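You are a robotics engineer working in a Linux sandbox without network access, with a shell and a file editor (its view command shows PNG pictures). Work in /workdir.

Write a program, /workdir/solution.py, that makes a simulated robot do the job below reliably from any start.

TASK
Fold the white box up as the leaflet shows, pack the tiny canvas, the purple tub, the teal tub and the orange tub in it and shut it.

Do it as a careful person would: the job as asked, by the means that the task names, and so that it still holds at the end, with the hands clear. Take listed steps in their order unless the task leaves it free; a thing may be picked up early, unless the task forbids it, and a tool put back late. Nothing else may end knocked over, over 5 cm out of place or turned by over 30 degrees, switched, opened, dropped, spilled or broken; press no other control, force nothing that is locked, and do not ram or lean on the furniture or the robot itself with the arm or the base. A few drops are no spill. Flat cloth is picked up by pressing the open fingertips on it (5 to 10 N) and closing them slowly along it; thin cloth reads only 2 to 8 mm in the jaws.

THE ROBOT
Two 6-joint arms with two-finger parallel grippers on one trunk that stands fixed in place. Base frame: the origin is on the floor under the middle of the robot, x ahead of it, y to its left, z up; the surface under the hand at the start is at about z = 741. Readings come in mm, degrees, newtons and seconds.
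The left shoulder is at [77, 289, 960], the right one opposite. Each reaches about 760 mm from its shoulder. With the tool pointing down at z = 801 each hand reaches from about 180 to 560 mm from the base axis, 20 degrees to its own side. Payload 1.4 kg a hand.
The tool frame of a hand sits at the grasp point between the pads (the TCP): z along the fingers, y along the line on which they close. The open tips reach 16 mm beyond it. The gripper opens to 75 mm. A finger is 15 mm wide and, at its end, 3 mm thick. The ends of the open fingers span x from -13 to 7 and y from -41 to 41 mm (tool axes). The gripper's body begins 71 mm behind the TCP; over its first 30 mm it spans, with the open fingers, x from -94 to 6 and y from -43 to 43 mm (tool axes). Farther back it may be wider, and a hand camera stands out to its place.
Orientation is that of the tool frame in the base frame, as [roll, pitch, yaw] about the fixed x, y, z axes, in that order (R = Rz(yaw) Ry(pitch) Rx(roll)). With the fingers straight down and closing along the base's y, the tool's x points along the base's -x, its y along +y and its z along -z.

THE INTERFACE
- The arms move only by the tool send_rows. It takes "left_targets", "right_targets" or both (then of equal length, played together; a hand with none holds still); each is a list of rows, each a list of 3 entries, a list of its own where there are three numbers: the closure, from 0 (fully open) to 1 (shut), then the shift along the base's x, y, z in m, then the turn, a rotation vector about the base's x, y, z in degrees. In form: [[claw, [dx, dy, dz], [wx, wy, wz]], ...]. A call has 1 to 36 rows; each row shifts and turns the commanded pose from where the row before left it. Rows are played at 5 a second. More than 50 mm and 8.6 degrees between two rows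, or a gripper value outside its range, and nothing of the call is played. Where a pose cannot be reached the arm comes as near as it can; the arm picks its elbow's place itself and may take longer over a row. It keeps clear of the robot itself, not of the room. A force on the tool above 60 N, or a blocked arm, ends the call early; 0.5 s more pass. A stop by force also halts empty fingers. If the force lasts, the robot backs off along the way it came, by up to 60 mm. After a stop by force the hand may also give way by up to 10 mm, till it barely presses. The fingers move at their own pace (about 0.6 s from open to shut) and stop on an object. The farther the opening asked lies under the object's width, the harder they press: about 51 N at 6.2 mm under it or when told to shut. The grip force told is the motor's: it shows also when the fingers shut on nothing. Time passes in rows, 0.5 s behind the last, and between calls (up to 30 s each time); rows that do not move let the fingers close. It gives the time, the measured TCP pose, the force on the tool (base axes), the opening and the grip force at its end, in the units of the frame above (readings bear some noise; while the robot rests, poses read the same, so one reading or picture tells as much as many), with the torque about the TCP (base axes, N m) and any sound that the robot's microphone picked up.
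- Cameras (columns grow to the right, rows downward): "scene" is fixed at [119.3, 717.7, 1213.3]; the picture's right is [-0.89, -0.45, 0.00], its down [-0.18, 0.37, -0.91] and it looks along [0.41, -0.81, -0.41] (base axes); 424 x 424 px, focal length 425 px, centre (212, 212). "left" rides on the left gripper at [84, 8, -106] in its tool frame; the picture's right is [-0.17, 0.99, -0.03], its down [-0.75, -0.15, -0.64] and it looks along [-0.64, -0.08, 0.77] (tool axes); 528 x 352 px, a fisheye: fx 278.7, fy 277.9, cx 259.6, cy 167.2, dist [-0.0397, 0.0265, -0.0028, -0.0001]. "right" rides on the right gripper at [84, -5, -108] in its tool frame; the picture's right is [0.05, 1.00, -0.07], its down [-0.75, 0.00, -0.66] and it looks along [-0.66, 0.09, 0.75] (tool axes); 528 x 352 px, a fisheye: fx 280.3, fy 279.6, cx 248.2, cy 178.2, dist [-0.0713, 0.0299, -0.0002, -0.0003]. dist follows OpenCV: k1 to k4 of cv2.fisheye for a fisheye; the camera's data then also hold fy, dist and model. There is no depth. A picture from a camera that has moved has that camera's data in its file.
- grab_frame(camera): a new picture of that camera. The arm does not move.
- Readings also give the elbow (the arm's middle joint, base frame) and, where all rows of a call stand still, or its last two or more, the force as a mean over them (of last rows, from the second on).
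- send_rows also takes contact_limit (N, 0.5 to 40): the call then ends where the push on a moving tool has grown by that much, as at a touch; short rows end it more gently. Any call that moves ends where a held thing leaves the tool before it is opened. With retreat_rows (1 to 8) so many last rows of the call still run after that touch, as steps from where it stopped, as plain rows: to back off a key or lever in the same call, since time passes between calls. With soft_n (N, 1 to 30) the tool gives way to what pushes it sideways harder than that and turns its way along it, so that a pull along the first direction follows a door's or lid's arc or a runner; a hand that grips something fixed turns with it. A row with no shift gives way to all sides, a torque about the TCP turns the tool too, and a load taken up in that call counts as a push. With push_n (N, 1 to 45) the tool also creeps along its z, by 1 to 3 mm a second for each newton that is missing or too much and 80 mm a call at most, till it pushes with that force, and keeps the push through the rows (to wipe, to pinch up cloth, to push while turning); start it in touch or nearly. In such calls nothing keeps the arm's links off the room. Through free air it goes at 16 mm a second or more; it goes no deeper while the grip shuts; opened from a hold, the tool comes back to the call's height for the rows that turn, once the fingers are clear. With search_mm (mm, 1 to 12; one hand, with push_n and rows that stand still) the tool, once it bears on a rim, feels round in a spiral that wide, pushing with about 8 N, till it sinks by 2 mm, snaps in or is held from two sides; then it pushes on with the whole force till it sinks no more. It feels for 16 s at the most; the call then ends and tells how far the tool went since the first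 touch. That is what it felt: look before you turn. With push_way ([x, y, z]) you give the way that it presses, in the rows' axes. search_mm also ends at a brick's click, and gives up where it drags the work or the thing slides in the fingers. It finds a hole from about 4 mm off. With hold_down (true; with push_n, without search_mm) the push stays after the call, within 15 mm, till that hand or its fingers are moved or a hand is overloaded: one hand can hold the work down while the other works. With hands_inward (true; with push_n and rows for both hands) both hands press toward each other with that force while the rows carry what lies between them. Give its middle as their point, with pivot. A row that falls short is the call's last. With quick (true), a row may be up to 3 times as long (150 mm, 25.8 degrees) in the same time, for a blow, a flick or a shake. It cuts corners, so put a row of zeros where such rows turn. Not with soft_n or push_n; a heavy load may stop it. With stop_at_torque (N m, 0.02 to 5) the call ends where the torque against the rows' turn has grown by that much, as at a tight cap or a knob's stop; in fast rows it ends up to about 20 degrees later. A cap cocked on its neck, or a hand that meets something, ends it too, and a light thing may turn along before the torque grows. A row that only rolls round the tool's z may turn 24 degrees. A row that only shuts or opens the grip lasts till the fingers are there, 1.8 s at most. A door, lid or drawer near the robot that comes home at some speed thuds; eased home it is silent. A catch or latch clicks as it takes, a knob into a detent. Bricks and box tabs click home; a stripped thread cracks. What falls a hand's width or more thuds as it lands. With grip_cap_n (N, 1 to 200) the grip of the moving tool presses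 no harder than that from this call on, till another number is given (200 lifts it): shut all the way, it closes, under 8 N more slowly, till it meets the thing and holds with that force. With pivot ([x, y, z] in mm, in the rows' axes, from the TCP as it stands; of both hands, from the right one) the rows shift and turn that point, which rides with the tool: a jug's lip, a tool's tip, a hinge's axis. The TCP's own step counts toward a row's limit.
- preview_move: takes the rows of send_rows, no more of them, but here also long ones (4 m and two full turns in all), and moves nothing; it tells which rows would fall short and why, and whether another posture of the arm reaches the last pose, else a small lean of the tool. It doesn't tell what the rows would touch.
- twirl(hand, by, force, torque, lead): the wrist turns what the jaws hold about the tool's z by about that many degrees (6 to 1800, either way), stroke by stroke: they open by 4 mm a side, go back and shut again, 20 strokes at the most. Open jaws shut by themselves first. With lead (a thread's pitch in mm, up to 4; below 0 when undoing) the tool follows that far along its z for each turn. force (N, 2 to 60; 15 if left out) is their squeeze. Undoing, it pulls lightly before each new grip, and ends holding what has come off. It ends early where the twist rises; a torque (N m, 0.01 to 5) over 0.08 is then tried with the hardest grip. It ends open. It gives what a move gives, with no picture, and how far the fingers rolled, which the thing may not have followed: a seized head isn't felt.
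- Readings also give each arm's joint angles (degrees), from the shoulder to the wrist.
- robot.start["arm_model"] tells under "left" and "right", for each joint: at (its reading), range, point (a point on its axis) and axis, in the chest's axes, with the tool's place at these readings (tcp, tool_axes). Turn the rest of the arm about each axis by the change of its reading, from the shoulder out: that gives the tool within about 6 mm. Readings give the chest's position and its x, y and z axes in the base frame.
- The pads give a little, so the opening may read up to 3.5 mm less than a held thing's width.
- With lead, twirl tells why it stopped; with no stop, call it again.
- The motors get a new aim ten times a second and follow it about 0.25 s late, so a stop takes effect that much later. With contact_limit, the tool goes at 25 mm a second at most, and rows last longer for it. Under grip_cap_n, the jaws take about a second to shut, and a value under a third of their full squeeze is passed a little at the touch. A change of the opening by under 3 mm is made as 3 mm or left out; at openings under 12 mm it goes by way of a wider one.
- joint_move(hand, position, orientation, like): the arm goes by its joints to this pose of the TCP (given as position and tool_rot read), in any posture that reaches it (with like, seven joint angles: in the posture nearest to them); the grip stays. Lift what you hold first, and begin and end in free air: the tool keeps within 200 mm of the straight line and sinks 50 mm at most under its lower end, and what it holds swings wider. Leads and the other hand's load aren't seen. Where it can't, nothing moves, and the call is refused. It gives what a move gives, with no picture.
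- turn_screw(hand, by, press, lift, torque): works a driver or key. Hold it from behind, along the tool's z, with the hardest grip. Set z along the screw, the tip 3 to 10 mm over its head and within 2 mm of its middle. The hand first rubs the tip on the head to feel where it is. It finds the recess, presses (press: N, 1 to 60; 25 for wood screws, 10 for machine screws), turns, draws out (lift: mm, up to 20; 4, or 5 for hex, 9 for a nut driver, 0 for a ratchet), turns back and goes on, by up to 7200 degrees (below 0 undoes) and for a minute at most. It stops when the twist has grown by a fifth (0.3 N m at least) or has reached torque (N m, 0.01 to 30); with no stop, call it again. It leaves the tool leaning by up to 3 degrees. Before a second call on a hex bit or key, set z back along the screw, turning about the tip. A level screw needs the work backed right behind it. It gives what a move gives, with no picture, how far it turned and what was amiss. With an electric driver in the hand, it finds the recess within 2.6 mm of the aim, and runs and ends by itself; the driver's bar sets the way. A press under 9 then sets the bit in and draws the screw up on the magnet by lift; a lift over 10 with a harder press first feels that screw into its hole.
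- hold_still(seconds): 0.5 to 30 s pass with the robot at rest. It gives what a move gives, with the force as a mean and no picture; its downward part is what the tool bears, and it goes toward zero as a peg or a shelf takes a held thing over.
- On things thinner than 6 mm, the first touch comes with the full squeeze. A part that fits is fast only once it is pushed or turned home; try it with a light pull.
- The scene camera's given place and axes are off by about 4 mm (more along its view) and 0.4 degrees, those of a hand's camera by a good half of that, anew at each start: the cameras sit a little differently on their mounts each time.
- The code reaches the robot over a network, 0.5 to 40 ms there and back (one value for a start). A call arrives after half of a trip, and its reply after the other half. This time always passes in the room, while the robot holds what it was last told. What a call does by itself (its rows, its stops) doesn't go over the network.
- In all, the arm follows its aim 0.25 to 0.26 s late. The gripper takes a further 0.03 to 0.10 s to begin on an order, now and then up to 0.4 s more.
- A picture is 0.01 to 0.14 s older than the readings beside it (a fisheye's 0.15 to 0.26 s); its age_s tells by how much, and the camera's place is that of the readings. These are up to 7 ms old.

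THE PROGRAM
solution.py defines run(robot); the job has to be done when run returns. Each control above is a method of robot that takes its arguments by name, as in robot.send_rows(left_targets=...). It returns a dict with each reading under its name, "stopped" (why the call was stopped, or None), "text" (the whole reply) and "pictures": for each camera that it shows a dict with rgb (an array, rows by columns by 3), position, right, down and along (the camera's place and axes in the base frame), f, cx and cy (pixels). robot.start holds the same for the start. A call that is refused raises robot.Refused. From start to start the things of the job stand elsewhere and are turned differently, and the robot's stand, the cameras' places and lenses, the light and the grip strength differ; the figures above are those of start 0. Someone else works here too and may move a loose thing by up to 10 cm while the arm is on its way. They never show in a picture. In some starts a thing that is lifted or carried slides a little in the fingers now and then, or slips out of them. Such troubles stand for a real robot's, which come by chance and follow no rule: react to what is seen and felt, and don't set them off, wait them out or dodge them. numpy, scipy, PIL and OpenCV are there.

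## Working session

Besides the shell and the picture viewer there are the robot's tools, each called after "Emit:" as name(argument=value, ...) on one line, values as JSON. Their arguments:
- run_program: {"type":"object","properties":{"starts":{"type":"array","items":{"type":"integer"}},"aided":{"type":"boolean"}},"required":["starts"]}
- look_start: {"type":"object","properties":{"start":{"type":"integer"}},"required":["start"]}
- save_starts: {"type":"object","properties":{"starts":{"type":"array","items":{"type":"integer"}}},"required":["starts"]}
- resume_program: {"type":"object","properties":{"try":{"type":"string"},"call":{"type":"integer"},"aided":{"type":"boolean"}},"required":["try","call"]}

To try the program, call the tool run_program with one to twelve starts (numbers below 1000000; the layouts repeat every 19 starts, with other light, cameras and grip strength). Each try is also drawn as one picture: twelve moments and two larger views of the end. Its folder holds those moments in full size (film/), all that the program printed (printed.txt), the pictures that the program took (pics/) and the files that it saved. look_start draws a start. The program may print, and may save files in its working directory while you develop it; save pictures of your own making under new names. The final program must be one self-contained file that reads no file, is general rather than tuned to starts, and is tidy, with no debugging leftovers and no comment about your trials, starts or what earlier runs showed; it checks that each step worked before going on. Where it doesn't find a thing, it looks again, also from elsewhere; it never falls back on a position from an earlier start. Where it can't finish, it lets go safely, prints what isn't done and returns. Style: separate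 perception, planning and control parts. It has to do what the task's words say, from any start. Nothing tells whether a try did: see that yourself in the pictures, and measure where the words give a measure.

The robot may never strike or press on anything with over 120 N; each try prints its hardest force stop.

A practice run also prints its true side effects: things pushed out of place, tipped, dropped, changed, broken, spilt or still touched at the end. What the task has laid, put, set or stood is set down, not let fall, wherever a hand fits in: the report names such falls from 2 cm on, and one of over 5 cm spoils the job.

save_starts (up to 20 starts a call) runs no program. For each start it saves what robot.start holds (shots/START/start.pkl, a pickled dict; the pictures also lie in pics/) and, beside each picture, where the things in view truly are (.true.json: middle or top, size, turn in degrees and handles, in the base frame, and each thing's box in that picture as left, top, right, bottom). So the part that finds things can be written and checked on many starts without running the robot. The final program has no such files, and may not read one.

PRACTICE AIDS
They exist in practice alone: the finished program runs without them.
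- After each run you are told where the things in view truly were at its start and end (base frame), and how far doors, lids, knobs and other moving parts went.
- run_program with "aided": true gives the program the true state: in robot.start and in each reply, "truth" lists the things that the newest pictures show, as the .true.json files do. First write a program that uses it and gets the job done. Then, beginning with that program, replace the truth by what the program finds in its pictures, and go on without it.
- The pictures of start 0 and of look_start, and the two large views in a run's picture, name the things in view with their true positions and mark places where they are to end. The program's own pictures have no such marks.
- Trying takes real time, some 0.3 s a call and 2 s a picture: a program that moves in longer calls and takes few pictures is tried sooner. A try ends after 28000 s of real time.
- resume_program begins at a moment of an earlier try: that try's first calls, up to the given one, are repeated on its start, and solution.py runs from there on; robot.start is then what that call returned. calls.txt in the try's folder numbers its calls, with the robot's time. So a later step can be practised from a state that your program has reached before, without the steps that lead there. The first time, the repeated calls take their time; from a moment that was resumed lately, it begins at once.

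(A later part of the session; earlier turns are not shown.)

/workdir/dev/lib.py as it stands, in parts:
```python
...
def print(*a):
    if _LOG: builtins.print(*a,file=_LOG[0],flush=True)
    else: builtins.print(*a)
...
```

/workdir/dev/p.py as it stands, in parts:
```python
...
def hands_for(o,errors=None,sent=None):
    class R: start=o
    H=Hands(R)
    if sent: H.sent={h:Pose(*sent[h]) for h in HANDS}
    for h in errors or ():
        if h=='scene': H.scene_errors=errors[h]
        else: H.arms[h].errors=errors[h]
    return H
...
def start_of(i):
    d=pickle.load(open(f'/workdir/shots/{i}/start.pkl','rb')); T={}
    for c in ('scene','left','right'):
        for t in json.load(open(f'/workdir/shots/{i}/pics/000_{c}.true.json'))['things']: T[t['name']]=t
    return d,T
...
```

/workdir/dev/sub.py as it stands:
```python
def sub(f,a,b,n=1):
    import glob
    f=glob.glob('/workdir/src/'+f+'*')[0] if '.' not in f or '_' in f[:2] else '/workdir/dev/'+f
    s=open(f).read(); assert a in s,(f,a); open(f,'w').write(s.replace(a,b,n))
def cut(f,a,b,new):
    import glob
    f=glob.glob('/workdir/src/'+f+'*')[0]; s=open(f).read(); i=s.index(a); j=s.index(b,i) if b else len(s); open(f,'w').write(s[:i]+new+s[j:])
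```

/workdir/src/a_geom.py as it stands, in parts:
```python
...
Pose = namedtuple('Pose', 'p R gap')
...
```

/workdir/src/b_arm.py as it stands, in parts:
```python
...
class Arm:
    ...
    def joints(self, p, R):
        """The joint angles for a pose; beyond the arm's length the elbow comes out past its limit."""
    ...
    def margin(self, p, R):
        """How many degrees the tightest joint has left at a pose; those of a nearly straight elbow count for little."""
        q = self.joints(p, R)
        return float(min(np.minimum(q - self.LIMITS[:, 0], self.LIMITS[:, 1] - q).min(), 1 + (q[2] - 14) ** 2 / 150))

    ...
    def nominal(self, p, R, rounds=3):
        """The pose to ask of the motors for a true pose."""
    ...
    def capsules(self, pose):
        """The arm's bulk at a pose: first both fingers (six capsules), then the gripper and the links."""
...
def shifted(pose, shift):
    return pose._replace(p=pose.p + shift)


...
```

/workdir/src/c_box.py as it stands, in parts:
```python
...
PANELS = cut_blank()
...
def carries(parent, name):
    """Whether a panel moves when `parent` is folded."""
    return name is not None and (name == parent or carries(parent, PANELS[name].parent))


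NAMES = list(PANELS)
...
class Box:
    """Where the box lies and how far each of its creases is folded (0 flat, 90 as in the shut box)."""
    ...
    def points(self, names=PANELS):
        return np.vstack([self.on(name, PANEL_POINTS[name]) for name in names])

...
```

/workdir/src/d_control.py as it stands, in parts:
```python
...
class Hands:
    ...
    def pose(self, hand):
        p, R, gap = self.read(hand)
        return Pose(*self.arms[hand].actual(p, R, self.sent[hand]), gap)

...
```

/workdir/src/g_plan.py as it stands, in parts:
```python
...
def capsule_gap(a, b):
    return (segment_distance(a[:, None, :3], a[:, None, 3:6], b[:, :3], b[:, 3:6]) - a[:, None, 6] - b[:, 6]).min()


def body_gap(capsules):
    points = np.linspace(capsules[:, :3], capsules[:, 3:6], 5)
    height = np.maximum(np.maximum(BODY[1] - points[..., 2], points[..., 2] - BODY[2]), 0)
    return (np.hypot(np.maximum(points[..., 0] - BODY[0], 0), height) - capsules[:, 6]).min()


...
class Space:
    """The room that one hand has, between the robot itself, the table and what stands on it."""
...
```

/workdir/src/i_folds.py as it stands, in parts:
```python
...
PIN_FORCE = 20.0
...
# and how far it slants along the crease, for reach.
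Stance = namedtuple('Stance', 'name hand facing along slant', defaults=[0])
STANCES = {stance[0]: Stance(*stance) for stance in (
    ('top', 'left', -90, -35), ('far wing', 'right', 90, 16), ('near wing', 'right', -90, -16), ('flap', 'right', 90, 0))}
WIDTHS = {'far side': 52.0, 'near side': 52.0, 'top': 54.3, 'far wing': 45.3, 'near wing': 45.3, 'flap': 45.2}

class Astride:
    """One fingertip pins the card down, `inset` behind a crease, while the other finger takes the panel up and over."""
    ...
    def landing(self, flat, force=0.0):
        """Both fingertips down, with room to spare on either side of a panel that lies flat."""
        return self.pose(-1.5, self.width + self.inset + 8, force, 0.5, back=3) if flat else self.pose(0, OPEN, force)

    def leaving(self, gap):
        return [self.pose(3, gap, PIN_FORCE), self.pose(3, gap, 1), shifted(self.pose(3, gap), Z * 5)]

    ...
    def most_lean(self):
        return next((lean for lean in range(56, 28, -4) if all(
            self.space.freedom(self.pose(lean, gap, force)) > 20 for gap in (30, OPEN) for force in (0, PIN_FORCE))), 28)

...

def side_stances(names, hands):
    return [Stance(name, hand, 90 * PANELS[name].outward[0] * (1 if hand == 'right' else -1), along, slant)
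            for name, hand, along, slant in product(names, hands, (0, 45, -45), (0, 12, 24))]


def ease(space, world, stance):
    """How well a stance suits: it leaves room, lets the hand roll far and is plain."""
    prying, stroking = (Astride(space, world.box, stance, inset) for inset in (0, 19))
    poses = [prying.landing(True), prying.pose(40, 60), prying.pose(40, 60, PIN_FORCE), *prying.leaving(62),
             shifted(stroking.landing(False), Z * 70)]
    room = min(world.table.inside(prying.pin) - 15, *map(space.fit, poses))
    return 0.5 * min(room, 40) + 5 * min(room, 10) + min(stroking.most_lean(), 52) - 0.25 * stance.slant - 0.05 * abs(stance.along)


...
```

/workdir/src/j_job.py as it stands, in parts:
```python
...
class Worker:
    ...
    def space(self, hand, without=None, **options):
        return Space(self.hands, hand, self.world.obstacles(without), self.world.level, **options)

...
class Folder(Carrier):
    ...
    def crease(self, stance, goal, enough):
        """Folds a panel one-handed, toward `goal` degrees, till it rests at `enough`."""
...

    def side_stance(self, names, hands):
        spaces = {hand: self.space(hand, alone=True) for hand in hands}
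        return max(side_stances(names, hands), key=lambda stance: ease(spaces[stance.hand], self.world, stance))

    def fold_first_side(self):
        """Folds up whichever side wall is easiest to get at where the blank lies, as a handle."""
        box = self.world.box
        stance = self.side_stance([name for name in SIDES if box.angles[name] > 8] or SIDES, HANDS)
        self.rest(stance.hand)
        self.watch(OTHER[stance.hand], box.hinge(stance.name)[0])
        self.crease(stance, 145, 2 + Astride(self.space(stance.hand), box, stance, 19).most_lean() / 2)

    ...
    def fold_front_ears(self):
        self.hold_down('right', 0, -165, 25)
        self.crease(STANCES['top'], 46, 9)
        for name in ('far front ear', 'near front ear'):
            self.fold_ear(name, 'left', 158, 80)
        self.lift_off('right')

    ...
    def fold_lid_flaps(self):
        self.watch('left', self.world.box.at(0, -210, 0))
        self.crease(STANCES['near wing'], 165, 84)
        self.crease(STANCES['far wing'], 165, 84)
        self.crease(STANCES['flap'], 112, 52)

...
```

```bash
cd /workdir && cat dev/p.py dev/m6.py dev/dry3.py; cat dev/g.py | cut -c1-260
```

```text
import glob,pickle,time,sys,json
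for _f in sorted(glob.glob('/workdir/src/[a-z]_*.py')): exec(compile(open(_f).read(),_f,'exec'))
from sheet import load,tile,rundir
np.set_printoptions(precision=1,suppress=True,linewidth=220)
def hands_for(o,errors=None,sent=None):
    class R: start=o
    H=Hands(R)
    if sent: H.sent={h:Pose(*sent[h]) for h in HANDS}
    for h in errors or ():
        if h=='scene': H.scene_errors=errors[h]
        else: H.arms[h].errors=errors[h]
    return H
def view_of(s,errors=None): return View(s['cam'],s['pic'],hands_for(s['o'],errors or s.get('extra'),s.get('sent')))
def short(n): return ''.join(w[0] for w in n.split()) if ' ' in n else n
def draw(v,box,k=1.5):
    im=cv2.resize(v.rgb[:,:,::-1],None,fx=k,fy=k,interpolation=cv2.INTER_CUBIC); e=Edges(v,box,2); o,t=e.found()
    for uv,w in zip(e.uv,t/e.weight): cv2.circle(im,tuple(((uv+.5)*k*16-8).astype(int)),16,(0,200,0) if w>.4 else (0,0,255),-1,cv2.LINE_AA,4)
    return im if v.name=='scene' else im[::-1,::-1].copy()
def start_of(i):
    d=pickle.load(open(f'/workdir/shots/{i}/start.pkl','rb')); T={}
    for c in ('scene','left','right'):
        for t in json.load(open(f'/workdir/shots/{i}/pics/000_{c}.true.json'))['things']: T[t['name']]=t
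    return d,T
ALL=(0,1,2,4,5,7,9,10,13,15,16,17)
def surveyed(st):
    D=pickle.load(open(f'/tmp/sv{st}.pkl','rb')); b=Box(*D['box']); tb=Box(*D['true'][:2]); V=[view_of(s,D['E']) for s in D['S']]
    return V,b,D['T'],lambda p:b.at(*tb.local(vec(*p)))
from p import *
import zlib,base64
def state(run,name):
    D=pickle.loads(zlib.decompress(base64.b64decode(open(rundir(run)+f'/state_{name}.txt').read().split()[1]))); t=Table.__new__(Table); t.__dict__=D['table']; return D,t
def G(s):
    b,tb=Box(*s['gauge'][0]),Box(*s['gauge'][1]); g=lambda p:b.at(*tb.local(vec(*p))); return g,Box(g(s['box'][0]),s['box'][1]+b.yaw-tb.yaw,s['box'][2])
if __name__=='__main__':
  for run in sys.argv[1:]:
    D,t=state(run,'make_room'); o=run
    for k,s in enumerate(load(run)):
        if s['tag'].endswith('locate'):
            v=view_of(s); g,b=G(s); tip=v.p+v.R[:,2]*170
            n=min([n for n in THINGS if n in s['T']],key=lambda n:norm(g(s['T'][n]['centre'])-tip)); p=g(s['T'][n]['centre']); P,sc=match_thing(n,[v],t,b,p+[5,5,0])
            o+=f" | {k} {n[:2]} {sc:.2f} "+(','.join('%.0f'%x for x in (P.p-p)[:2]) if P else '-')
    print(o)
import sys,os,pickle,json,glob,numpy as np
g={}; exec(compile(open('/workdir/solution.py').read(),'/workdir/solution.py','exec'),g); globals().update({k:v for k,v in g.items() if not k.startswith('__')})
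class Fake:
    class Refused(Exception): pass
    def __init__(s,o):
        s.start=o; s.o=dict(o); s.n=0; s.H=Hands(s); s.S=dict(s.H.sent)
    def send_rows(s,left_targets=None,right_targets=None,**k):
        s.n+=1; T=dict(left=left_targets,right=right_targets); w=bd=99
        for i in range(len(left_targets or right_targets)):
            for h in HANDS:
                if T[h]: c,d,r=T[h][i]; s.S[h]=Pose(s.S[h].p+vec(*d)*1000,rot(r)@s.S[h].R,75*(1-c))
            C=[s.H.arms[h].capsules(s.S[h]) for h in HANDS]; w=min(w,capsule_gap(*C)); bd=min(bd,*map(body_gap,C))
        if w<3 or bd<3: print('call',s.n,'arm gap %.0f'%w,'body %.0f'%bd,s.S['left'].p,s.S['right'].p,[f.name for f in traceback.extract_stack()][3:-5])
        for h in HANDS: s.o[h+'_position']=list(s.S[h].p); s.o[h+'_tool_rot']=list(Rotation.from_matrix(s.S[h].R).as_euler('xyz',degrees=True)); s.o[h+'_finger_gap']=s.S[h].gap
        s.o['text']='t:'; s.o['stopped']=None; return dict(s.o)
    def grab_frame(s,camera): s.n+=1; return dict(pictures=s.start['pictures'])
    def hold_still(s,seconds): s.n+=1; return dict(s.o)
_d=f'/tmp/dry/{os.getpid()}'; os.makedirs(_d,exist_ok=True); os.chdir(_d)
for a in eval(sys.argv[1]):
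    o=pickle.load(open(f'/workdir/shots/{a}/start.pkl','rb')); o['truth']=sum([json.load(open(f'/workdir/shots/{a}/pics/000_{c}.true.json'))['things'] for c in ('left','right','scene')],[])
    T={t['name']:t for t in o['truth']}; tb=Box(vec(*T['white box']['centre'])-Z*.8,wrap(T['white box']['yaw']+180))
    g['find_blank']=lambda *a:tb; Calibration.add=lambda s,v:True; Calibration.solve=lambda s:s.blanks[-1]
    if os.path.exists('/workdir/dev/stub.py'): exec(open('/workdir/dev/stub.py').read())
    _LOG.clear(); f=Fake(o); run(f); t=open('log.txt').read(); print(a,'calls',f.n,*[l.strip() for l in t.split('\n') if l.startswith(('ERR','END','  '))],sep=' | ')
WIDTH={'far side':52,'near side':52,'far wing':45.3,'near wing':45.3,'flap':45.2,'top':54.3}
SPEC={'far side':(L,-1,-20),'near side':(L,1,20),'far wing':(Rr,1,16),'near wing':(Rr,-1,-16),'flap':(Rr,1,0),'top':(L,-1,-35)}
class Astride:
    def __init__(s,H,b,name,d):
        s.h,s.flip,along=SPEC[name]; s.arm=H.arms[s.h]; o,ax=b.hinge(name); s.u=np.cross(Z,ax); s.az=atan2(s.u[1],s.u[0]); s.w=WIDTH[name]; s.d=d
        s.A=o+ax*along-s.u*(d+3)+Z*0.8
    def pose(s,lean,gap,F=0,at=0):
        R=tool(s.az+90*s.flip,lean,s.az); ey=s.u*cos(lean)+Z*sin(lean); po=Pose(s.A+ey*(3+gap/2)-R[:,2]*16,R,gap)
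        return s.arm.pressing(po,-Z*F,s.A+ey*at) if F else po
    def point(s,a,r):
        E=vec(s.d+3+r*cos(a)+.8*sin(a),r*sin(a)-.8*cos(a)-.8); return norm(E),atan2(E[1],E[0])
    def edge(s,a,depth):
        rho,pol=s.point(a,s.w); return pol-np.degrees(np.arcsin(min(1,depth/rho))),np.sqrt(max(rho**2-depth**2,0))-3
def place(d,H,name,dd,lean,gap,F,at,z=65):
    b=d.look(tag=name); S=Astride(H,b,name,dd); h=S.h
    hov=shifted(S.pose(lean,gap),Z*5)
    if z: hop(H,h,hov,hov.p[2]+z)
    else: H.move(h,hov,rest=1)
    H.settle(h,hov,within=1.2); H.move(h,shifted(H.aim(h),-Z*6),S.pose(lean,gap,F,at),step=5,rest=1); d.say(h,'placed',-S.u)
    S.rep=lambda t:d.look(h,tag=f"{t} gap {H.read(h).gap} f {H.reading[h+'_grip_force']} Fz {H.force(h)[2]:.0f} pin {(H.pose(h).p+H.pose(h).R@vec(0,-np.sign(H.pose(h).R[:,1]@S.u)*(H.read(h).gap/2+3),16)-S.A)@np.c_[S.u,Z]}")
    return S
def angle(b,name): return b.angles[name]+(name=='top')*b.angles['inner']
def soft(H,h,*ps,**k):
    try: H.move(h,*ps,**k)
    except Trouble as e:
        if 'left the tool' not in str(e): raise
def lift(d,H,name,F=18,dd=0,top=40,cap=200,z=65):
    w=WIDTH[name]+dd; S=place(d,H,name,dd,-1.5,w+4,F,w/2,z); h=S.h
    H.move(h,S.pose(-1.5,w,F,w/2)._replace(gap=w-3),rest=1,grip_cap_n=cap); S.rep('closed')
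    soft(H,h,*[S.pose(l,w,F)._replace(gap=w-3) for l in np.linspace(0,top,7)],rest=1); S.rep('top')
    H.move(h,S.pose(top,w+8,F),S.pose(top*.6,70,F),S.pose(4,75,F),S.pose(4,75,1),shifted(S.pose(4,75),Z*5)); return angle(S.rep('open'),name)
def most_lean(S,F):
    for top in range(56,28,-4):
        if min(S.arm.margin(*S.arm.nominal(*S.pose(top,g,F)[:2])) for g in (30,60))>3: return top
    return 28
def stroke(d,H,name,a0,goal,F=18,z=0,hold=10):
    w=WIDTH[name]; S=place(d,H,name,min(w+3,70-w*cos(a0)),0,75,F,0,z); h=S.h; top=most_lean(S,F)
    rho,pol=S.point(a0,w); dep=rho*sin(pol); way=[]
    for a in np.arange(a0,150,6.):
        l,g=S.edge(a,dep-np.clip((a-max(a0,50))/3.5,0,9))
        if l>top or a>90+l or a>goal: break
        way.append(S.pose(l,g,F)._replace(gap=g-np.clip((70-a)/10,0,3))); last=(a,l,g)
    full=a>90+l-3 and last[0]<goal
    if full:
        r=(S.d+3)*sin(last[1])
        for a in np.linspace(last[0],goal,5)[1:]:
            rho,l=S.point(a,r); way.append(S.pose(l,rho-3,F+3,rho*0.3*(a-90)/75)); last=(a,l,rho-3,r)
    soft(H,h,way[0],*way,rest=hold if full else 1,grip_cap_n=200); S.rep(f'top {np.round(last)}')
    H.move(h,*[S.pose(l,g,F) for l,g in zip(np.linspace(max(last[1],30),20,6),np.linspace(last[2]+4,75,6))],S.pose(1,75,F),S.pose(1,75,1),shifted(S.pose(1,75),Z*5)); return angle(d.look(h),name) if not DRY else .56*(last[0]-12)
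def finish(d,H,name,goal,need,z=65):
    a=angle(d.r.box,name)
    for t in range(6):
        if a>=need: break
        a=stroke(d,H,name,a,goal,z=z*(t==0))
    h=SPEC[name][0]; H.move(h,shifted(H.aim(h),Z*65))
def ear(d,H,name,h,flip,goal=155,a_s=35):
    b=d.look(tag=name); s=1 if 'far' in name else -1; e=1 if 'front' in name else -1; sn=name.split()[0]+' side'; arm=H.arms[h]
    def P(a,side,gap):
        return Pose(b.folded({name:a,sn:side}).on(name,(s*136.8,e*110,.8)),b.tool(e*(s*max(a,a_s)-90*flip),12*(s>0),0),gap)
    a0,s0=b.angles[name],b.angles[sn]
    over=shifted(P(a0,s0,60),Z*30); hop(H,h,over,over.p[2]+20); H.move(h,P(a0,s0,60),P((a0+a_s)/2,s0,40),P(a_s,89,20),P(a_s,89,0),step=12,rest=2,grip_cap_n=200); log('gap',H.read(h).gap)
    A=[a for a in np.linspace(a_s,goal,12)]; n=next((i for i,a in enumerate(A) if arm.margin(*arm.nominal(*P(a,89,0)[:2]))<3),12); A=A[:n]
    soft(H,h,*[P(a,89,0) for a in A],rest=8); d.look(h,tag=f'top {A[-1]:.0f} {H.read(h).gap} {H.force(h)}')
    back=.58*(A[-1]-12); soft(H,h,*[P(a,89,0) for a in np.linspace(A[-1],back+10,5)]); H.grip(h,30); H.move(h,shifted(H.aim(h),Z*40)); d.look(h,tag='rest')
def hold(d,H,h,y,lean=25,x=0):
    b=d.look(); press(d,H,h,tips_at(b.at(x,y,CARD),b.tool(0,lean,-90*H.arms[h].side),0),15)
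def tipof(p,b): return b.local(p.p+p.R@vec(0,-(p.gap/2+1.5),16))
def front(d,H,x=-52):
    d.only=['front','top','inner','far side','far front ear','near side','near front ear']
    h=L; arm=H.arms[h]; b=d.look(tag='front'); m0=angle(b,'top')
    def T(f,m,r):
        t=12; return vec(x,79.7+52*cos(f)+4.6*cos(f+t)+r*cos(f+m)+2*sin(f+m),.8+52*sin(f)+4.6*sin(f+t)+r*sin(f+m)-1*cos(f+m))
    def P(t,lean,gap,F=(0,0)):
        R=b.tool(0,lean,-90); c=b.at(*t); po=Pose(c-R@vec(0,-(gap/2+1.5),16),R,gap); return arm.pressing(po,b.R@vec(0,*F),c)
    e=T(0,m0,50); st=P(vec(x,e[1]+20,max(e[2]-10,6)),40,0); hop(H,h,st,st.p[2]+60); H.settle(h,st,within=1.5); H.move(h,P(vec(x,e[1],max(e[2]-10,6)),40,0),step=8)
    bias=np.zeros(3)
    for f,m,r,lean,gap,F in ((3,55,31,40,0,(-2,.5)),(25,52,33,40,0,(-1.5,.3)),(50,52,33,35,0,(-1.7,0)),(72,52,33,25,30,(-1.5,-.8)),(88,52,33,15,55,(-1.3,-1.3)),(90,60,33,5,55,(-1.3,-2.5)),(90,68,33,0,55,(-1,-3)),(90,77,33,0,55,(-.5,-3)),(90,88,33,0,55,(-.3,-3.
        t=T(f,m,r); H.move(h,P(t+bias,lean,gap,F),step=8,rest=1); at=tipof(H.pose(h),b); err=t-at
        bias=np.clip(bias+.6*err,-8,8)
        if m in (60,88,112,140): d.look(Rr,tag=f'{f,m} err {err} Fz {H.force(h)[2]}')
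        if H.force(h)[2]>25: raise Trouble('jam')
    def Q(z,lean,gap):
        R=b.tool(0,lean,180); return Pose(b.at(x,77.5,z)-R[:,2]*16,R,gap)
    H.move(h,Q(30,0,13),Q(28,25,13),step=8,rest=1); H.grip(h,0,rest=5,grip_cap_n=7); d.look(Rr,tag=f'lean {H.force(h)} {H.read(h).gap}')
    for z in (10,3,-3,-9,-15):
        H.move(h,Q(z,25,0),step=4,rest=2); d.look(Rr,tag=f'{z} {tipof(H.pose(h),b)} {H.force(h)} {H.read(h).gap}')
        if H.force(h)[2]>35 or 'click' in H.reading['text']: break
    H.move(h,H.pose(h)._replace(gap=0)); H.grip(h,40); H.move(h,shifted(H.aim(h),Z*65)); d.look(h,Rr,tag='rest')
def pinch_front(d,H,x=-40):
    b=d.look(); po=tips_at(b.at(x,77.4,30),b.tool(0),30); hop(H,L,shifted(po,Z*35),po.p[2]+60); H.settle(L,shifted(po,Z*35),within=2); H.move(L,shifted(H.aim(L),-Z*35),rest=1); H.grip(L,0,rest=2,grip_cap_n=30); H.move(L,shifted(H.aim(L),-Z*4))
def lid_T(bk,l,r,off=3): return vec(0,-79.7-52*cos(bk)-r*cos(bk+l)-off*sin(bk+l),.8+52*sin(bk)+r*sin(bk+l)-1*cos(bk+l))
def lid_P(H,b,t,lean,F=(0,0)):
    R=b.tool(0,lean,90); c=b.at(*t); return H.arms[Rr].pressing(Pose(c-R[:,2]*16,R,0),b.R@vec(0,*F),c)
```

```bash
cd /workdir/dev && cat > m11.py <<'E'
from m6 import *
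d,T=start_of(2); H=hands_for(d)
for x in (370,380,395):
  b=Box((x,65,741),0,{'near side':14,'far side':50})
  obst=b.points(); obst=obst[obst[:,2]>749]
  for hand in ('left',):
    S=Space(H,hand,obst,741,alone=True)
    for st in side_stances(['near side'],[hand]):
        pr,sk=(Astride(S,b,st,i) for i in (0,19))
        poses = [pr.landing(True), pr.pose(40, 60), pr.pose(40, 60, PIN_FORCE), *pr.leaving(62), shifted(sk.landing(False), Z * 70)]
        def terms(p):
            a=Pose(*S.arm.nominal(p.p,p.R),p.gap); c=S.arm.capsules(a); return '%d/%d/%d'%(capsule_gap(c,S.other),body_gap(c),S.arm.margin(a.p,a.R))
        print(x,st.along,st.slant,'lean',sk.most_lean(),'fit %d'%min(map(S.fit,poses)),[terms(sk.pose(l,g,f)) for l,g,f in ((44,30,20),(44,75,20),(56,30,20),(56,75,20))], np.round(S.arm.joints(*sk.pose(56,60,20)[:2])))
E
python3 m11.py; sed -n '/class World/,$p' ../src/f_things.py
```

```text
370 0 0 lean 40 fit 5 ['248/165/13', '240/127/15', '265/71/-12', '253/124/-3'] [ 36.  86.  34.  92.  64. -72.]
370 0 12 lean 44 fit 4 ['283/174/20', '277/124/23', '297/137/4', '288/143/6'] [ 33.  78.  50.  82.  57. -72.]
370 0 24 lean 52 fit 3 ['326/169/30', '321/119/30', '336/173/14', '329/138/15'] [ 28.  70.  65.  72.  51. -72.]
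370 45 0 lean 40 fit 4 ['295/176/20', '288/129/20', '308/144/4', '299/148/5'] [ 32.  77.  54.  82.  66. -75.]
370 45 12 lean 48 fit 4 ['330/177/26', '324/128/25', '341/168/10', '334/147/10'] [ 28.  72.  62.  77.  60. -76.]
370 45 24 lean 52 fit 2 ['373/173/31', '367/123/31', '381/187/16', '371/142/16'] [ 23.  67.  73.  70.  54. -77.]
370 -45 0 lean 36 fit 4 ['202/117/4', '194/124/7', '228/64/-11', '214/68/-14'] [ 41.  96.  14. 102.  61. -69.]
370 -45 12 lean 44 fit 4 ['238/165/12', '231/122/17', '255/73/-9', '242/112/-3'] [ 37.  90.  25.  94.  55. -68.]
370 -45 24 lean 48 fit 4 ['281/165/23', '275/116/28', '292/147/9', '283/134/12'] [ 33.  75.  55.  76.  49. -66.]
380 0 0 lean 36 fit 5 ['251/156/10', '243/137/13', '271/73/-12', '258/103/-8'] [ 36.  96.  14. 102.  64. -72.]
380 0 12 lean 44 fit 4 ['286/184/17', '279/134/21', '301/121/0', '292/148/2'] [ 32.  81.  43.  86.  58. -73.]
380 0 24 lean 48 fit 3 ['328/178/27', '323/129/28', '339/164/11', '329/148/12'] [ 28.  73.  60.  75.  52. -72.]
380 45 0 lean 40 fit 4 ['297/186/18', '290/139/18', '312/132/0', '303/155/2'] [ 31.  79.  48.  86.  67. -76.]
380 45 12 lean 44 fit 4 ['333/187/23', '326/138/23', '345/159/7', '338/157/8'] [ 27.  74.  57.  80.  60. -77.]
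380 45 24 lean 48 fit 2 ['373/182/29', '366/133/29', '383/184/14', '371/152/14'] [ 22.  69.  68.  73.  54. -78.]
380 -45 0 lean 32 fit 4 ['205/88/-3', '196/133/4', '234/66/-12', '220/70/-14'] [ 40.  96.  14. 102.  62. -69.]
380 -45 12 lean 40 fit 4 ['241/155/9', '233/132/14', '260/74/-9', '247/78/-12'] [ 36.  95.  14. 100.  55. -69.]
380 -45 24 lean 48 fit 4 ['283/175/20', '277/126/25', '295/132/5', '286/144/8'] [ 33.  78.  48.  80.  50. -67.]
395 0 0 lean 36 fit 5 ['256/138/6', '247/151/8', '279/75/-12', '266/79/-15'] [ 35.  96.  14. 103.  65. -73.]
395 0 12 lean 40 fit 4 ['291/173/13', '283/150/17', '309/83/-11', '298/125/-4'] [ 31.  89.  27.  94.  58. -73.]
395 0 24 lean 48 fit 2 ['332/193/22', '324/144/25', '343/147/5', '328/163/7'] [ 27.  77.  51.  81.  52. -73.]
395 45 0 lean 36 fit 4 ['302/175/14', '294/154/15', '320/96/-9', '309/137/-3'] [ 30.  85.  36.  92.  67. -76.]
395 45 12 lean 44 fit 4 ['337/196/20', '330/152/20', '350/140/1', '343/164/3'] [ 26.  79.  48.  85.  61. -77.]
395 45 24 lean 48 fit 2 ['374/197/26', '365/148/26', '383/170/9', '370/167/9'] [ 22.  73.  61.  78.  55. -78.]
395 -45 0 lean 32 fit -37 ['215/75/-6', '201/100/-4', '242/69/-12', '229/72/-15'] [ 39.  95.  14. 102.  62. -70.]
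395 -45 12 lean 36 fit 4 ['246/135/5', '237/147/10', '269/76/-10', '256/80/-12'] [ 35.  95.  14. 100.  56. -70.]
395 -45 24 lean 44 fit 3 ['287/181/15', '280/141/20', '303/86/-7', '288/137/1'] [ 32.  85.  35.  87.  50. -68.]
class World:
    """What is known of the table and the things on it."""

    def __init__(self):
        self.box, self.table, self.things = None, None, {}

    @property
    def level(self):
        return self.box.origin[2]

    def obstacles(self, without=None):
        points = self.box.points()
        things = [foot_outline(name, place) + Z * SIZES[name][2] for name, place in self.things.items() if name != without]
        return np.vstack([points[points[:, 2] > self.level + 8][::2], *things, *([self.table.walls] if self.table else [])])
```

```bash
cd /workdir/dev && python3 - <<'E'
from sub import *
cut('i',"Stance = namedtuple","WIDTHS =","Stance = namedtuple('Stance', 'name hand facing along slant')\n"
"ALONG = {'far side': (0, 45, -45), 'near side': (0, 45, -45), 'top': (-35,), 'far wing': (16,), 'near wing': (-16,), 'flap': (0,)}\n")
cut('i',"def side_stances","def ease",'''def stances(names, hands):
    return [Stance(name, hand, 90 * (PANELS[name].outward[0] or 1) * (1 if hand == 'right' else -1), along, slant)
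            for name, hand, slant in product(names, hands, (0, 12, 24)) for along in ALONG[name]]


''')
sub('i',"+ min(stroking.most_lean(), 52) -","+ 1.5 * min(stroking.most_lean(), 48) -")
sub('f',"points = self.box.points()","points = self.box.points([name for name in NAMES if not carries(without, name)])")
cut('j',"    def side_stance","    def fold_first_side",'''    def stance(self, names, hands):
        spaces = {(name, hand): self.space(hand, name, alone=True) for name, hand in product(names, hands)}
        return max(stances(names, hands), key=lambda stance: ease(spaces[stance[:2]], self.world, stance))

''')
sub('j',"self.side_stance(","self.stance(",9)
sub('j',"STANCES['top']","stances(['top'], ['left'])[0]")
sub('j',"STANCES['flap']","stances(['flap'], ['right'])[0]")
sub('j',"""        self.crease(STANCES['near wing'], 165, 84)
        self.crease(STANCES['far wing'], 165, 84)
""","""        for name in ('near wing', 'far wing'):
            self.crease(self.stance([name], ['right']), 165, 84)
""")
E
cat stub.py | cut -c1-220; time ./dr | sed -E 's/\| (purp|teal|tiny|oran)[^|]*//g'
```

```text
g['DRY']=True
def _lr(J):
    J.world.box=tb; r=J.robot; r.gauge=((tb.origin,tb.yaw),)*2; r.box=tb; r.note=lambda o:0
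    t=Table.__new__(Table); t.__dict__=pickle.load(open(f'/tmp/tb{a}.pkl','rb')); t.level=tb.origin[2]; J.world.table=t; J.work=work_place(t); J.world.things={n:true_place(J,n)._replace(p=vec(*T[n]['centre'][:2],t.level)
_lr.__name__='look_round'; Worker.look_round=_lr
Worker.view=lambda J,c:None
def _sv2(J,hand,expected=None,*a,**k):
    b=J.world.box.folded(expected or {}); fr=sys._getframe(1)
    if 0 and fr.f_code.co_name=='draw_box' and J.hands.pose(hand).p[2]<b.origin[2]+25: b=part_way(b,J.work,fr.f_locals['part'])
    if fr.f_code.co_name=='crease' and fr.f_locals.get('reached',0)>160 and expected: b=b.folded({n:90 for n in expected})
    J.world.box=b; return b
Worker.survey=_sv2
def _loc(J,n,hand): J.robot.items[n]={**J.robot.items[n],"centre":list(J.world.things[n].p)}; return J.world.things[n]
Carrier.spot=_loc; Carrier.holds=lambda J,h:True
Hands.clicks=property(lambda s:2,lambda s,v:0)
if not hasattr(Worker,'_lf'):
    Worker._lf=Worker.look_from
    def _lf(J,h,p):
        v=J._lf(h,p)
        if not v: log('  skip',h,I(p.p))
        return v
    Worker.look_from=_lf
0 | calls | 327 | work 395,65,741 box 419,14,741 | * fs l -45 24 56 | * ns l 0 24 44 | * fs l -45 0 56 | * top l -35 0 52 | * nw r -16 24 44 | * fw r 16 0 56 | * flap r 0 0 52 | END #327 t0 real 16
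1 | calls | 326 | work 370,65,750 box 263,86,750 | * fs l 45 0 40 | * ns l 0 12 44 | * fs l 0 0 56 | * top l -35 0 52 | * nw r -16 12 44 | * fw r 16 0 56 | * flap r 0 0 52 | END #326 t0 real 18
2 | calls | 302 | work 385,65,749 box 409,265,749 | * fs l -45 0 56 | * ns l 0 24 48 | * fs l -45 0 56 | * top l -35 0 52 | * nw r -16 24 48 | * fw r 16 0 56 | * flap r 0 0 52 | END #302 t0 real 14
4 | calls | 328 | work 380,65,741 box 393,187,741 | * ns l 0 0 48 | * ns l 0 12 40 | * fs l 0 0 56 | * top l -35 0 52 | * nw r -16 0 40 | * fw r 16 0 56 | * flap r 0 0 52 | END #328 t0 real 15
5 | calls | 319 | work 380,65,733 box 395,99,733 | * fs l 0 0 56 | * ns l 0 12 44 | * fs l 0 0 56 | * top l -35 0 52 | * nw r -16 12 44 | * fw r 16 0 56 | * flap r 0 0 52 | END #319 t0 real 13
7 | calls | 320 | work 380,65,742 box 257,-149,742 | * fs r -45 0 28 | * ns l 0 12 40 | * fs l 0 0 56 | * top l -35 0 52 | * nw r -16 0 40 | * fw r 16 0 56 | * flap r 0 0 52 | END #320 t0 real 14
9 | calls | 314 | work 395,65,745 box 419,12,745 | * fs r 0 24 56 | * ns l 0 24 44 | * fs l -45 0 56 | * top l -35 0 52 | * nw r -16 12 40 | * fw r 16 0 56 | * flap r 0 0 52 | END #314 t0 real 13
10 | calls | 327 | work 395,65,733 box 406,57,733 | * fs l -45 12 56 | * ns l 0 24 44 | * fs l -45 0 56 | * top l -35 0 52 | * nw r -16 24 44 | * fw r 16 0 56 | * flap r 0 0 52 | END #327 t0 real 14
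13 | calls | 331 | work 380,65,737 box 336,-132,737 | * fs r 0 0 56 | * ns l 0 12 44 | * fs l 0 0 56 | * top l -35 0 52 | * nw r -16 0 40 | * fw r 16 0 56 | * flap r 0 0 52 | END #331 t0 real 16
15 | calls | 339 | work 395,65,743 box 472,23,743 | * ns r -45 24 36 | * ns l 0 24 44 | * fs l -45 0 56 | * top l -35 0 52 | * nw r -16 24 44 | * fw r 16 0 56 | * flap r 0 0 52 | END #339 t0 real 15
16 | calls | 326 | work 370,65,743 box 272,103,743 | * fs l 0 0 40 | * ns l 45 12 44 | * fs l 0 0 56 | * top l -35 0 52 | * nw r -16 12 44 | * fw r 16 0 56 | * flap r 0 0 52 | END #326 t0 real 18
17 | calls | 319 | work 380,65,737 box 394,122,737 | * fs l 0 0 56 | * ns l 0 12 44 | * fs l 0 0 56 | * top l -35 0 52 | * nw r -16 0 40 | * fw r 16 0 56 | * flap r 0 0 52 | END #319 t0 real 13
real	1m30.437s
user	2m57.724s
sys	0m0.222s
```

Emit:
run_program(starts=[0,2,4,11], aided=true)

```text
start 0: the program ran to its end; ended at 225 s after 132 calls; force stops 1, the hardest at 60 N; side effects: kit box is still touched; picture: runs/061_start0/film.png
truly, at the start (base frame, mm): white box middle [419.0, 14.0, 742.0], turned -178.0 degrees; tiny canvas middle [610.0, 36.0, 750.0], turned 74.0 degrees; white box inside top [419.0, 13.0, 743.0], turned -178.0 degrees; purple tub middle [638.0, -117.0, 756.0], turned -65.0 degrees; teal tub middle [730.0, 181.0, 756.0], turned -159.0 degrees; orange tub middle [679.0, -1.0, 756.0], turned 34.0 degrees; white box right back ear middle [310.0, -94.0, 742.0], turned to 0.0 degrees (shut 90.0, open 0.0); white box right lid wing middle [322.0, -200.0, 742.0], turned to 0.0 degrees (shut 90.0, open 0.0); white box back wall middle [422.0, -92.0, 742.0], turned to -0.0 degrees (shut 90.0, open 0.0); white box right side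 middle [307.0, 11.0, 742.0], turned to -0.0 degrees (shut 90.0, open 0.0); white box right front ear middle [304.0, 117.0, 742.0], turned to -0.0 degrees (shut 90.0, open 0.0); white box lid middle [424.0, -194.0, 742.0], turned to 0.0 degrees (shut 90.0, open 0.0); white box front wall middle [416.0, 120.0, 742.0], turned to -0.0 degrees (shut 90.0, open 0.0); white box wall top middle [415.0, 148.0, 742.0], turned to -0.0 degrees (shut 90.0, open 0.0); white box inner wall middle [414.0, 176.0, 742.0], turned to -0.0 degrees (shut 90.0, open 0.0); white box left back ear middle [533.0, -88.0, 742.0], turned to 0.0 degrees (shut 90.0, open 0.0)
truly, at the end (base frame, mm): white box middle [410.0, 13.0, 742.0], turned -177.0 degrees; tiny canvas middle [625.0, -272.0, 750.0], turned 17.0 degrees; white box inside top [410.0, 12.0, 743.0], turned -177.0 degrees; purple tub middle [600.0, -138.0, 756.0], turned -66.0 degrees; teal tub middle [625.0, 183.0, 756.0], turned -160.0 degrees; orange tub middle [630.0, 274.0, 756.0], turned 58.0 degrees; white box left side middle [518.0, 19.0, 756.0], turned to 31.4 degrees (shut 90.0, open 0.0); white box left front ear middle [512.0, 125.0, 756.0], turned to 0.0 degrees (shut 90.0, open 0.0); white box front wall middle [404.0, 119.0, 742.0], turned to 0.0 degrees (shut 90.0, open 0.0); white box wall top middle [402.0, 147.0, 742.0], turned to -0.0 degrees (shut 90.0, open 0.0); white box inner wall middle [401.0, 175.0, 742.0], turned to -0.0 degrees (shut 90.0, open 0.0); white box left back ear middle [523.0, -86.0, 756.0], turned to 0.0 degrees (shut 90.0, open 0.0); white box back wall middle [415.0, -92.0, 742.0], turned to 0.0 degrees (shut 90.0, open 0.0); white box left lid wing middle [524.0, -192.0, 742.0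], turned to 0.1 degrees (shut 90.0, open 0.0); white box right side middle [298.0, 7.0, 742.0], turned to 0.7 degrees (shut 90.0, open 0.0); white box right front ear middle [292.0, 114.0, 742.0], turned to 0.0 degrees (shut 90.0, open 0.0)
truly, parts that move: white box right back ear turns from 90 (shut) to 0 (open) degrees: 0 at the start, 0 to 0 on the way, 0 at the end; white box right lid wing turns from 90 (shut) to 0 (open) degrees: 0 at the start, 0 to 0 on the way, 0 at the end; white box back wall turns from 90 (shut) to 0 (open) degrees: -0 at the start, -0 to 0.3 on the way, 0 at the end; white box right side turns from 90 (shut) to 0 (open) degrees: -0 at the start, -0 to 0.7 on the way, 0.7 at the end; white box right front ear turns from 90 (shut) to 0 (open) degrees: -0 at the start, -0 to -0 on the way, 0 at the end; white box lid turns from 90 (shut) to 0 (open) degrees: 0 at the start, 0 to 0 on the way, -0 at the end; white box front wall turns from 90 (shut) to 0 (open) degrees: -0 at the start, -0 to -0 on the way, 0 at the end; white box wall top turns from 90 (shut) to 0 (open) degrees: -0 at the start, -0 to -0 on the way, -0 at the end

start 2: the program ran to its end; ended at 436 s after 241 calls; force stops 0; side effects: kit box front is still touched; picture: runs/061_start2/film.png
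truly, at the start (base frame, mm): white box middle [409.0, 265.0, 750.0], turned -171.0 degrees; tiny canvas middle [602.0, -67.0, 758.0], turned -103.0 degrees; white box inside top [409.0, 264.0, 751.0], turned -171.0 degrees; purple tub middle [611.0, 159.0, 765.0], turned -58.0 degrees; teal tub middle [610.0, 218.0, 765.0], turned -6.0 degrees; orange tub middle [647.0, 41.0, 765.0], turned 143.0 degrees; white box right side middle [298.0, 248.0, 750.0], turned to -0.0 degrees (shut 90.0, open 0.0); white box right front ear middle [282.0, 353.0, 750.0], turned to -0.0 degrees (shut 90.0, open 0.0); white box right back ear middle [314.0, 144.0, 750.0], turned to 0.0 degrees (shut 90.0, open 0.0); white box right lid wing middle [338.0, 40.0, 750.0], turned to 0.0 degrees (shut 90.0, open 0.0); white box front wall middle [393.0, 369.0, 750.0], turned to -0.0 degrees (shut 90.0, open 0.0); white box wall top middle [389.0, 397.0, 750.0], turned to -0.0 degrees (shut 90.0, open 0.0); white box back wall middle [424.0, 160.0, 750.0], turned to -0.0 degrees (shut 90.0, open 0.0); white box lid flap middle [454.0, -37.0, 750.0], turned to 0.0 degrees (shut 90.0, open 0.0); white box inner wall middle [384.0, 425.0, 750.0], turned to -0.0 degrees (shut 90.0, open 0.0); white box lid middle [440.0, 59.0, 750.0], turned to 0.0 degrees (shut 90.0, open 0.0)
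truly, at the end (base frame, mm): white box middle [399.0, 66.0, 751.0], turned -179.0 degrees; tiny canvas middle [627.0, -174.0, 758.0], turned -158.0 degrees; white box inside top [399.0, 64.0, 752.0], turned -179.0 degrees; purple tub middle [611.0, 159.0, 765.0], turned -58.0 degrees; teal tub middle [610.0, 218.0, 765.0], turned -6.0 degrees; orange tub middle [631.0, 97.0, 765.0], turned 142.0 degrees; white box front wall middle [397.0, 171.0, 750.0], turned to -0.0 degrees (shut 90.0, open 0.0); white box wall top middle [396.0, 200.0, 751.0], turned to 1.1 degrees (shut 90.0, open 0.0); white box inner wall middle [395.0, 228.0, 751.0], turned to 0.0 degrees (shut 90.0, open 0.0); white box left back ear middle [504.0, -33.0, 775.0], turned to -31.8 degrees (shut 90.0, open 0.0); white box back wall middle [401.0, -40.0, 751.0], turned to 0.0 degrees (shut 90.0, open 0.0); white box right front ear middle [294.0, 164.0, 777.0], turned to -37.0 degrees (shut 90.0, open 0.0); white box left side middle [487.0, 68.0, 777.0], turned to 85.4 degrees (shut 90.0, open 0.0); white box left front ear middle [506.0, 166.0, 775.0], turned to -45.4 degrees (shut 90.0, open 0.0); white box right side middle [314.0, 64.0, 777.0], turned to 91.8 degrees (shut 90.0, open 0.0); white box right back ear middle [299.0, -36.0, 777.0], turned to -37.5 degrees (shut 90.0, open 0.0)
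truly, parts that move: white box right side turns from 90 (shut) to 0 (open) degrees: -0 at the start, -0 to 165.5 on the way, 91.8 at the end; white box right front ear turns from 90 (shut) to 0 (open) degrees: -0 at the start, -74.7 to -0 on the way, -37 at the end; white box right back ear turns from 90 (shut) to 0 (open) degrees: 0 at the start, -75.7 to 0.1 on the way, -37.5 at the end; white box right lid wing turns from 90 (shut) to 0 (open) degrees: 0 at the start, 0 to 0.1 on the way, 0.1 at the end; white box front wall turns from 90 (shut) to 0 (open) degrees: -0 at the start, -0 to 0.5 on the way, -0 at the end; white box wall top turns from 90 (shut) to 0 (open) degrees: -0 at the start, -0 to 1.1 on the way, 1.1 at the end; white box back wall turns from 90 (shut) to 0 (open) degrees: -0 at the start, -0.3 to 1.8 on the way, 0 at the end; white box lid flap turns from 90 (shut) to 0 (open) degrees: 0 at the start, 0 to 0 on the way, 0 at the end

start 4: the program ran to its end; ended at 659 s after 390 calls; force stops 0; side effects: kit box is still touched; kit box front is still touched; kit box inner is still touched; kit box roll is still touched; picture: runs/061_start4/film.png
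truly, at the start (base frame, mm): white box middle [393.0, 187.0, 742.0], turned -146.0 degrees; tiny canvas middle [573.0, -70.0, 751.0], turned -168.0 degrees; white box inside top [393.0, 186.0, 743.0], turned -146.0 degrees; purple tub middle [585.0, 173.0, 756.0], turned -88.0 degrees; teal tub middle [567.0, -187.0, 755.0], turned 27.0 degrees; orange tub middle [576.0, 95.0, 757.0], turned 100.0 degrees; white box right side middle [300.0, 124.0, 742.0], turned to -0.0 degrees (shut 90.0, open 0.0); white box front wall middle [333.0, 274.0, 742.0], turned to -0.0 degrees (shut 90.0, open 0.0); white box right front ear middle [240.0, 212.0, 742.0], turned to -0.0 degrees (shut 90.0, open 0.0); white box back wall middle [452.0, 100.0, 742.0], turned to -0.0 degrees (shut 90.0, open 0.0); white box wall top middle [317.0, 298.0, 742.0], turned to -0.0 degrees (shut 90.0, open 0.0); white box right back ear middle [360.0, 37.0, 742.0], turned to 0.0 degrees (shut 90.0, open 0.0); white box inner wall middle [301.0, 321.0, 742.0], turned to -0.0 degrees (shut 90.0, open 0.0); white box left side middle [485.0, 250.0, 742.0], turned to -0.0 degrees (shut 90.0, open 0.0); white box left front ear middle [425.0, 338.0, 742.0], turned to 0.0 degrees (shut 90.0, open 0.0); white box left back ear middle [544.0, 163.0, 742.0], turned to -0.0 degrees (shut 90.0, open 0.0)
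truly, at the end (base frame, mm): white box middle [389.0, 35.0, 742.0], turned 168.0 degrees; tiny canvas middle [538.0, -337.0, 749.0], turned 176.0 degrees; white box inside top [389.0, 33.0, 743.0], turned 168.0 degrees; purple tub middle [596.0, 215.0, 755.0], turned -83.0 degrees; teal tub middle [573.0, -240.0, 755.0], turned 7.0 degrees; orange tub middle [441.0, -385.0, 755.0], turned 49.0 degrees; white box right front ear middle [349.0, 122.0, 768.0], turned to 89.8 degrees (shut 90.0, open 0.0); white box wall top middle [405.0, 110.0, 794.0], turned to 87.6 degrees (shut 90.0, open 0.0); white box inner wall middle [404.0, 108.0, 768.0], turned to 92.9 degrees (shut 90.0, open 0.0); white box front wall middle [405.0, 112.0, 768.0], turned to 90.2 degrees (shut 90.0, open 0.0); white box right back ear middle [315.0, -29.0, 768.0], turned to 89.3 degrees (shut 90.0, open 0.0); white box back wall middle [367.0, -69.0, 742.0], turned to -0.0 degrees (shut 90.0, open 0.0); white box left back ear middle [429.0, -55.0, 767.0], turned to 84.8 degrees (shut 90.0, open 0.0); white box right side middle [304.0, 53.0, 768.0], turned to 89.1 degrees (shut 90.0, open 0.0); white box left side middle [473.0, 17.0, 768.0], turned to 90.4 degrees (shut 90.0, open 0.0); white box lid middle [346.0, -168.0, 744.0], turned to 1.7 degrees (shut 90.0, open 0.0)
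truly, parts that move: white box right side turns from 90 (shut) to 0 (open) degrees: -0 at the start, -0 to 166.7 on the way, 89.1 at the end; white box front wall turns from 90 (shut) to 0 (open) degrees: -0 at the start, -0.9 to 90.7 on the way, 90.2 at the end; white box right front ear turns from 90 (shut) to 0 (open) degrees: -0 at the start, -78.7 to 148.6 on the way, 89.8 at the end; white box back wall turns from 90 (shut) to 0 (open) degrees: -0 at the start, -21.8 to 0.7 on the way, -0 at the end; white box wall top turns from 90 (shut) to 0 (open) degrees: -0 at the start, -1.2 to 87.6 on the way, 87.6 at the end; white box right back ear turns from 90 (shut) to 0 (open) degrees: 0 at the start, -80.3 to 164.6 on the way, 89.3 at the end; white box inner wall turns from 90 (shut) to 0 (open) degrees: -0 at the start, -0 to 125.9 on the way, 92.9 at the end; white box left side turns from 90 (shut) to 0 (open) degrees: -0 at the start, -0 to 169.3 on the way, 90.4 at the end

start 11: the program ran to its end; ended at 537 s after 325 calls; force stops 0; side effects: kit box lid is still touched; picture: runs/061_start11/film.png
truly, at the start (base frame, mm): white box middle [379.0, 136.0, 748.0], turned -178.0 degrees; tiny canvas middle [520.0, -329.0, 756.0], turned -7.0 degrees; white box inside top [380.0, 135.0, 749.0], turned -178.0 degrees; purple tub middle [561.0, 151.0, 763.0], turned 79.0 degrees; teal tub middle [564.0, -135.0, 763.0], turned 59.0 degrees; orange tub middle [572.0, 44.0, 763.0], turned -57.0 degrees; white box right side middle [267.0, 133.0, 748.0], turned to -0.0 degrees (shut 90.0, open 0.0); white box right back ear middle [271.0, 28.0, 748.0], turned to 0.0 degrees (shut 90.0, open 0.0); white box back wall middle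 [382.0, 30.0, 748.0], turned to -0.0 degrees (shut 90.0, open 0.0); white box right front ear middle [265.0, 239.0, 748.0], turned to -0.0 degrees (shut 90.0, open 0.0); white box front wall middle [376.0, 242.0, 748.0], turned to -0.0 degrees (shut 90.0, open 0.0); white box right lid wing middle [283.0, -78.0, 748.0], turned to 0.0 degrees (shut 90.0, open 0.0); white box lid flap middle [388.0, -170.0, 748.0], turned to 0.0 degrees (shut 90.0, open 0.0); white box wall top middle [376.0, 270.0, 748.0], turned to -0.0 degrees (shut 90.0, open 0.0); white box lid middle [385.0, -72.0, 748.0], turned to 0.0 degrees (shut 90.0, open 0.0); white box left side middle [492.0, 139.0, 748.0], turned to -0.0 degrees (shut 90.0, open 0.0)
truly, at the end (base frame, mm): white box middle [450.0, 49.0, 748.0], turned 163.0 degrees; tiny canvas middle [517.0, -364.0, 756.0], turned -8.0 degrees; white box inside top [450.0, 48.0, 749.0], turned 163.0 degrees; purple tub middle [591.0, 222.0, 763.0], turned 116.0 degrees; teal tub middle [589.0, -137.0, 763.0], turned 58.0 degrees; orange tub middle [591.0, 105.0, 763.0], turned -51.0 degrees; white box lid middle [390.0, -149.0, 748.0], turned to 0.0 degrees (shut 90.0, open 0.0); white box back wall middle [419.0, -52.0, 748.0], turned to -0.0 degrees (shut 90.0, open 0.0); white box right side middle [345.0, 82.0, 757.0], turned to 20.1 degrees (shut 90.0, open 0.0); white box left lid wing middle [487.0, -183.0, 748.0], turned to 0.3 degrees (shut 90.0, open 0.0); white box right lid wing middle [290.0, -123.0, 749.0], turned to 1.1 degrees (shut 90.0, open 0.0); white box right front ear middle [376.0, 183.0, 757.0], turned to 0.1 degrees (shut 90.0, open 0.0); white box left back ear middle [512.0, -77.0, 774.0], turned to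 -23.3 degrees (shut 90.0, open 0.0); white box right back ear middle [314.0, -19.0, 757.0], turned to 0.1 degrees (shut 90.0, open 0.0); white box lid flap middle [361.0, -243.0, 748.0], turned to 0.0 degrees (shut 90.0, open 0.0); white box front wall middle [481.0, 150.0, 748.0], turned to 0.0 degrees (shut 90.0, open 0.0)
truly, parts that move: white box right side turns from 90 (shut) to 0 (open) degrees: -0 at the start, -0 to 135.9 on the way, 20.1 at the end; white box right back ear turns from 90 (shut) to 0 (open) degrees: 0 at the start, 0 to 0.7 on the way, 0.1 at the end; white box back wall turns from 90 (shut) to 0 (open) degrees: -0 at the start, -0.4 to 0.8 on the way, -0 at the end; white box right front ear turns from 90 (shut) to 0 (open) degrees: -0 at the start, -0 to 0.5 on the way, 0.1 at the end; white box front wall turns from 90 (shut) to 0 (open) degrees: -0 at the start, -0 to 0.3 on the way, 0 at the end; white box right lid wing turns from 90 (shut) to 0 (open) degrees: 0 at the start, 0 to 1.2 on the way, 1.1 at the end; white box lid flap turns from 90 (shut) to 0 (open) degrees: 0 at the start, 0 to 0 on the way, 0 at the end; white box wall top turns from 90 (shut) to 0 (open) degrees: -0 at the start, -0 to -0 on the way, -0 at the end
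```

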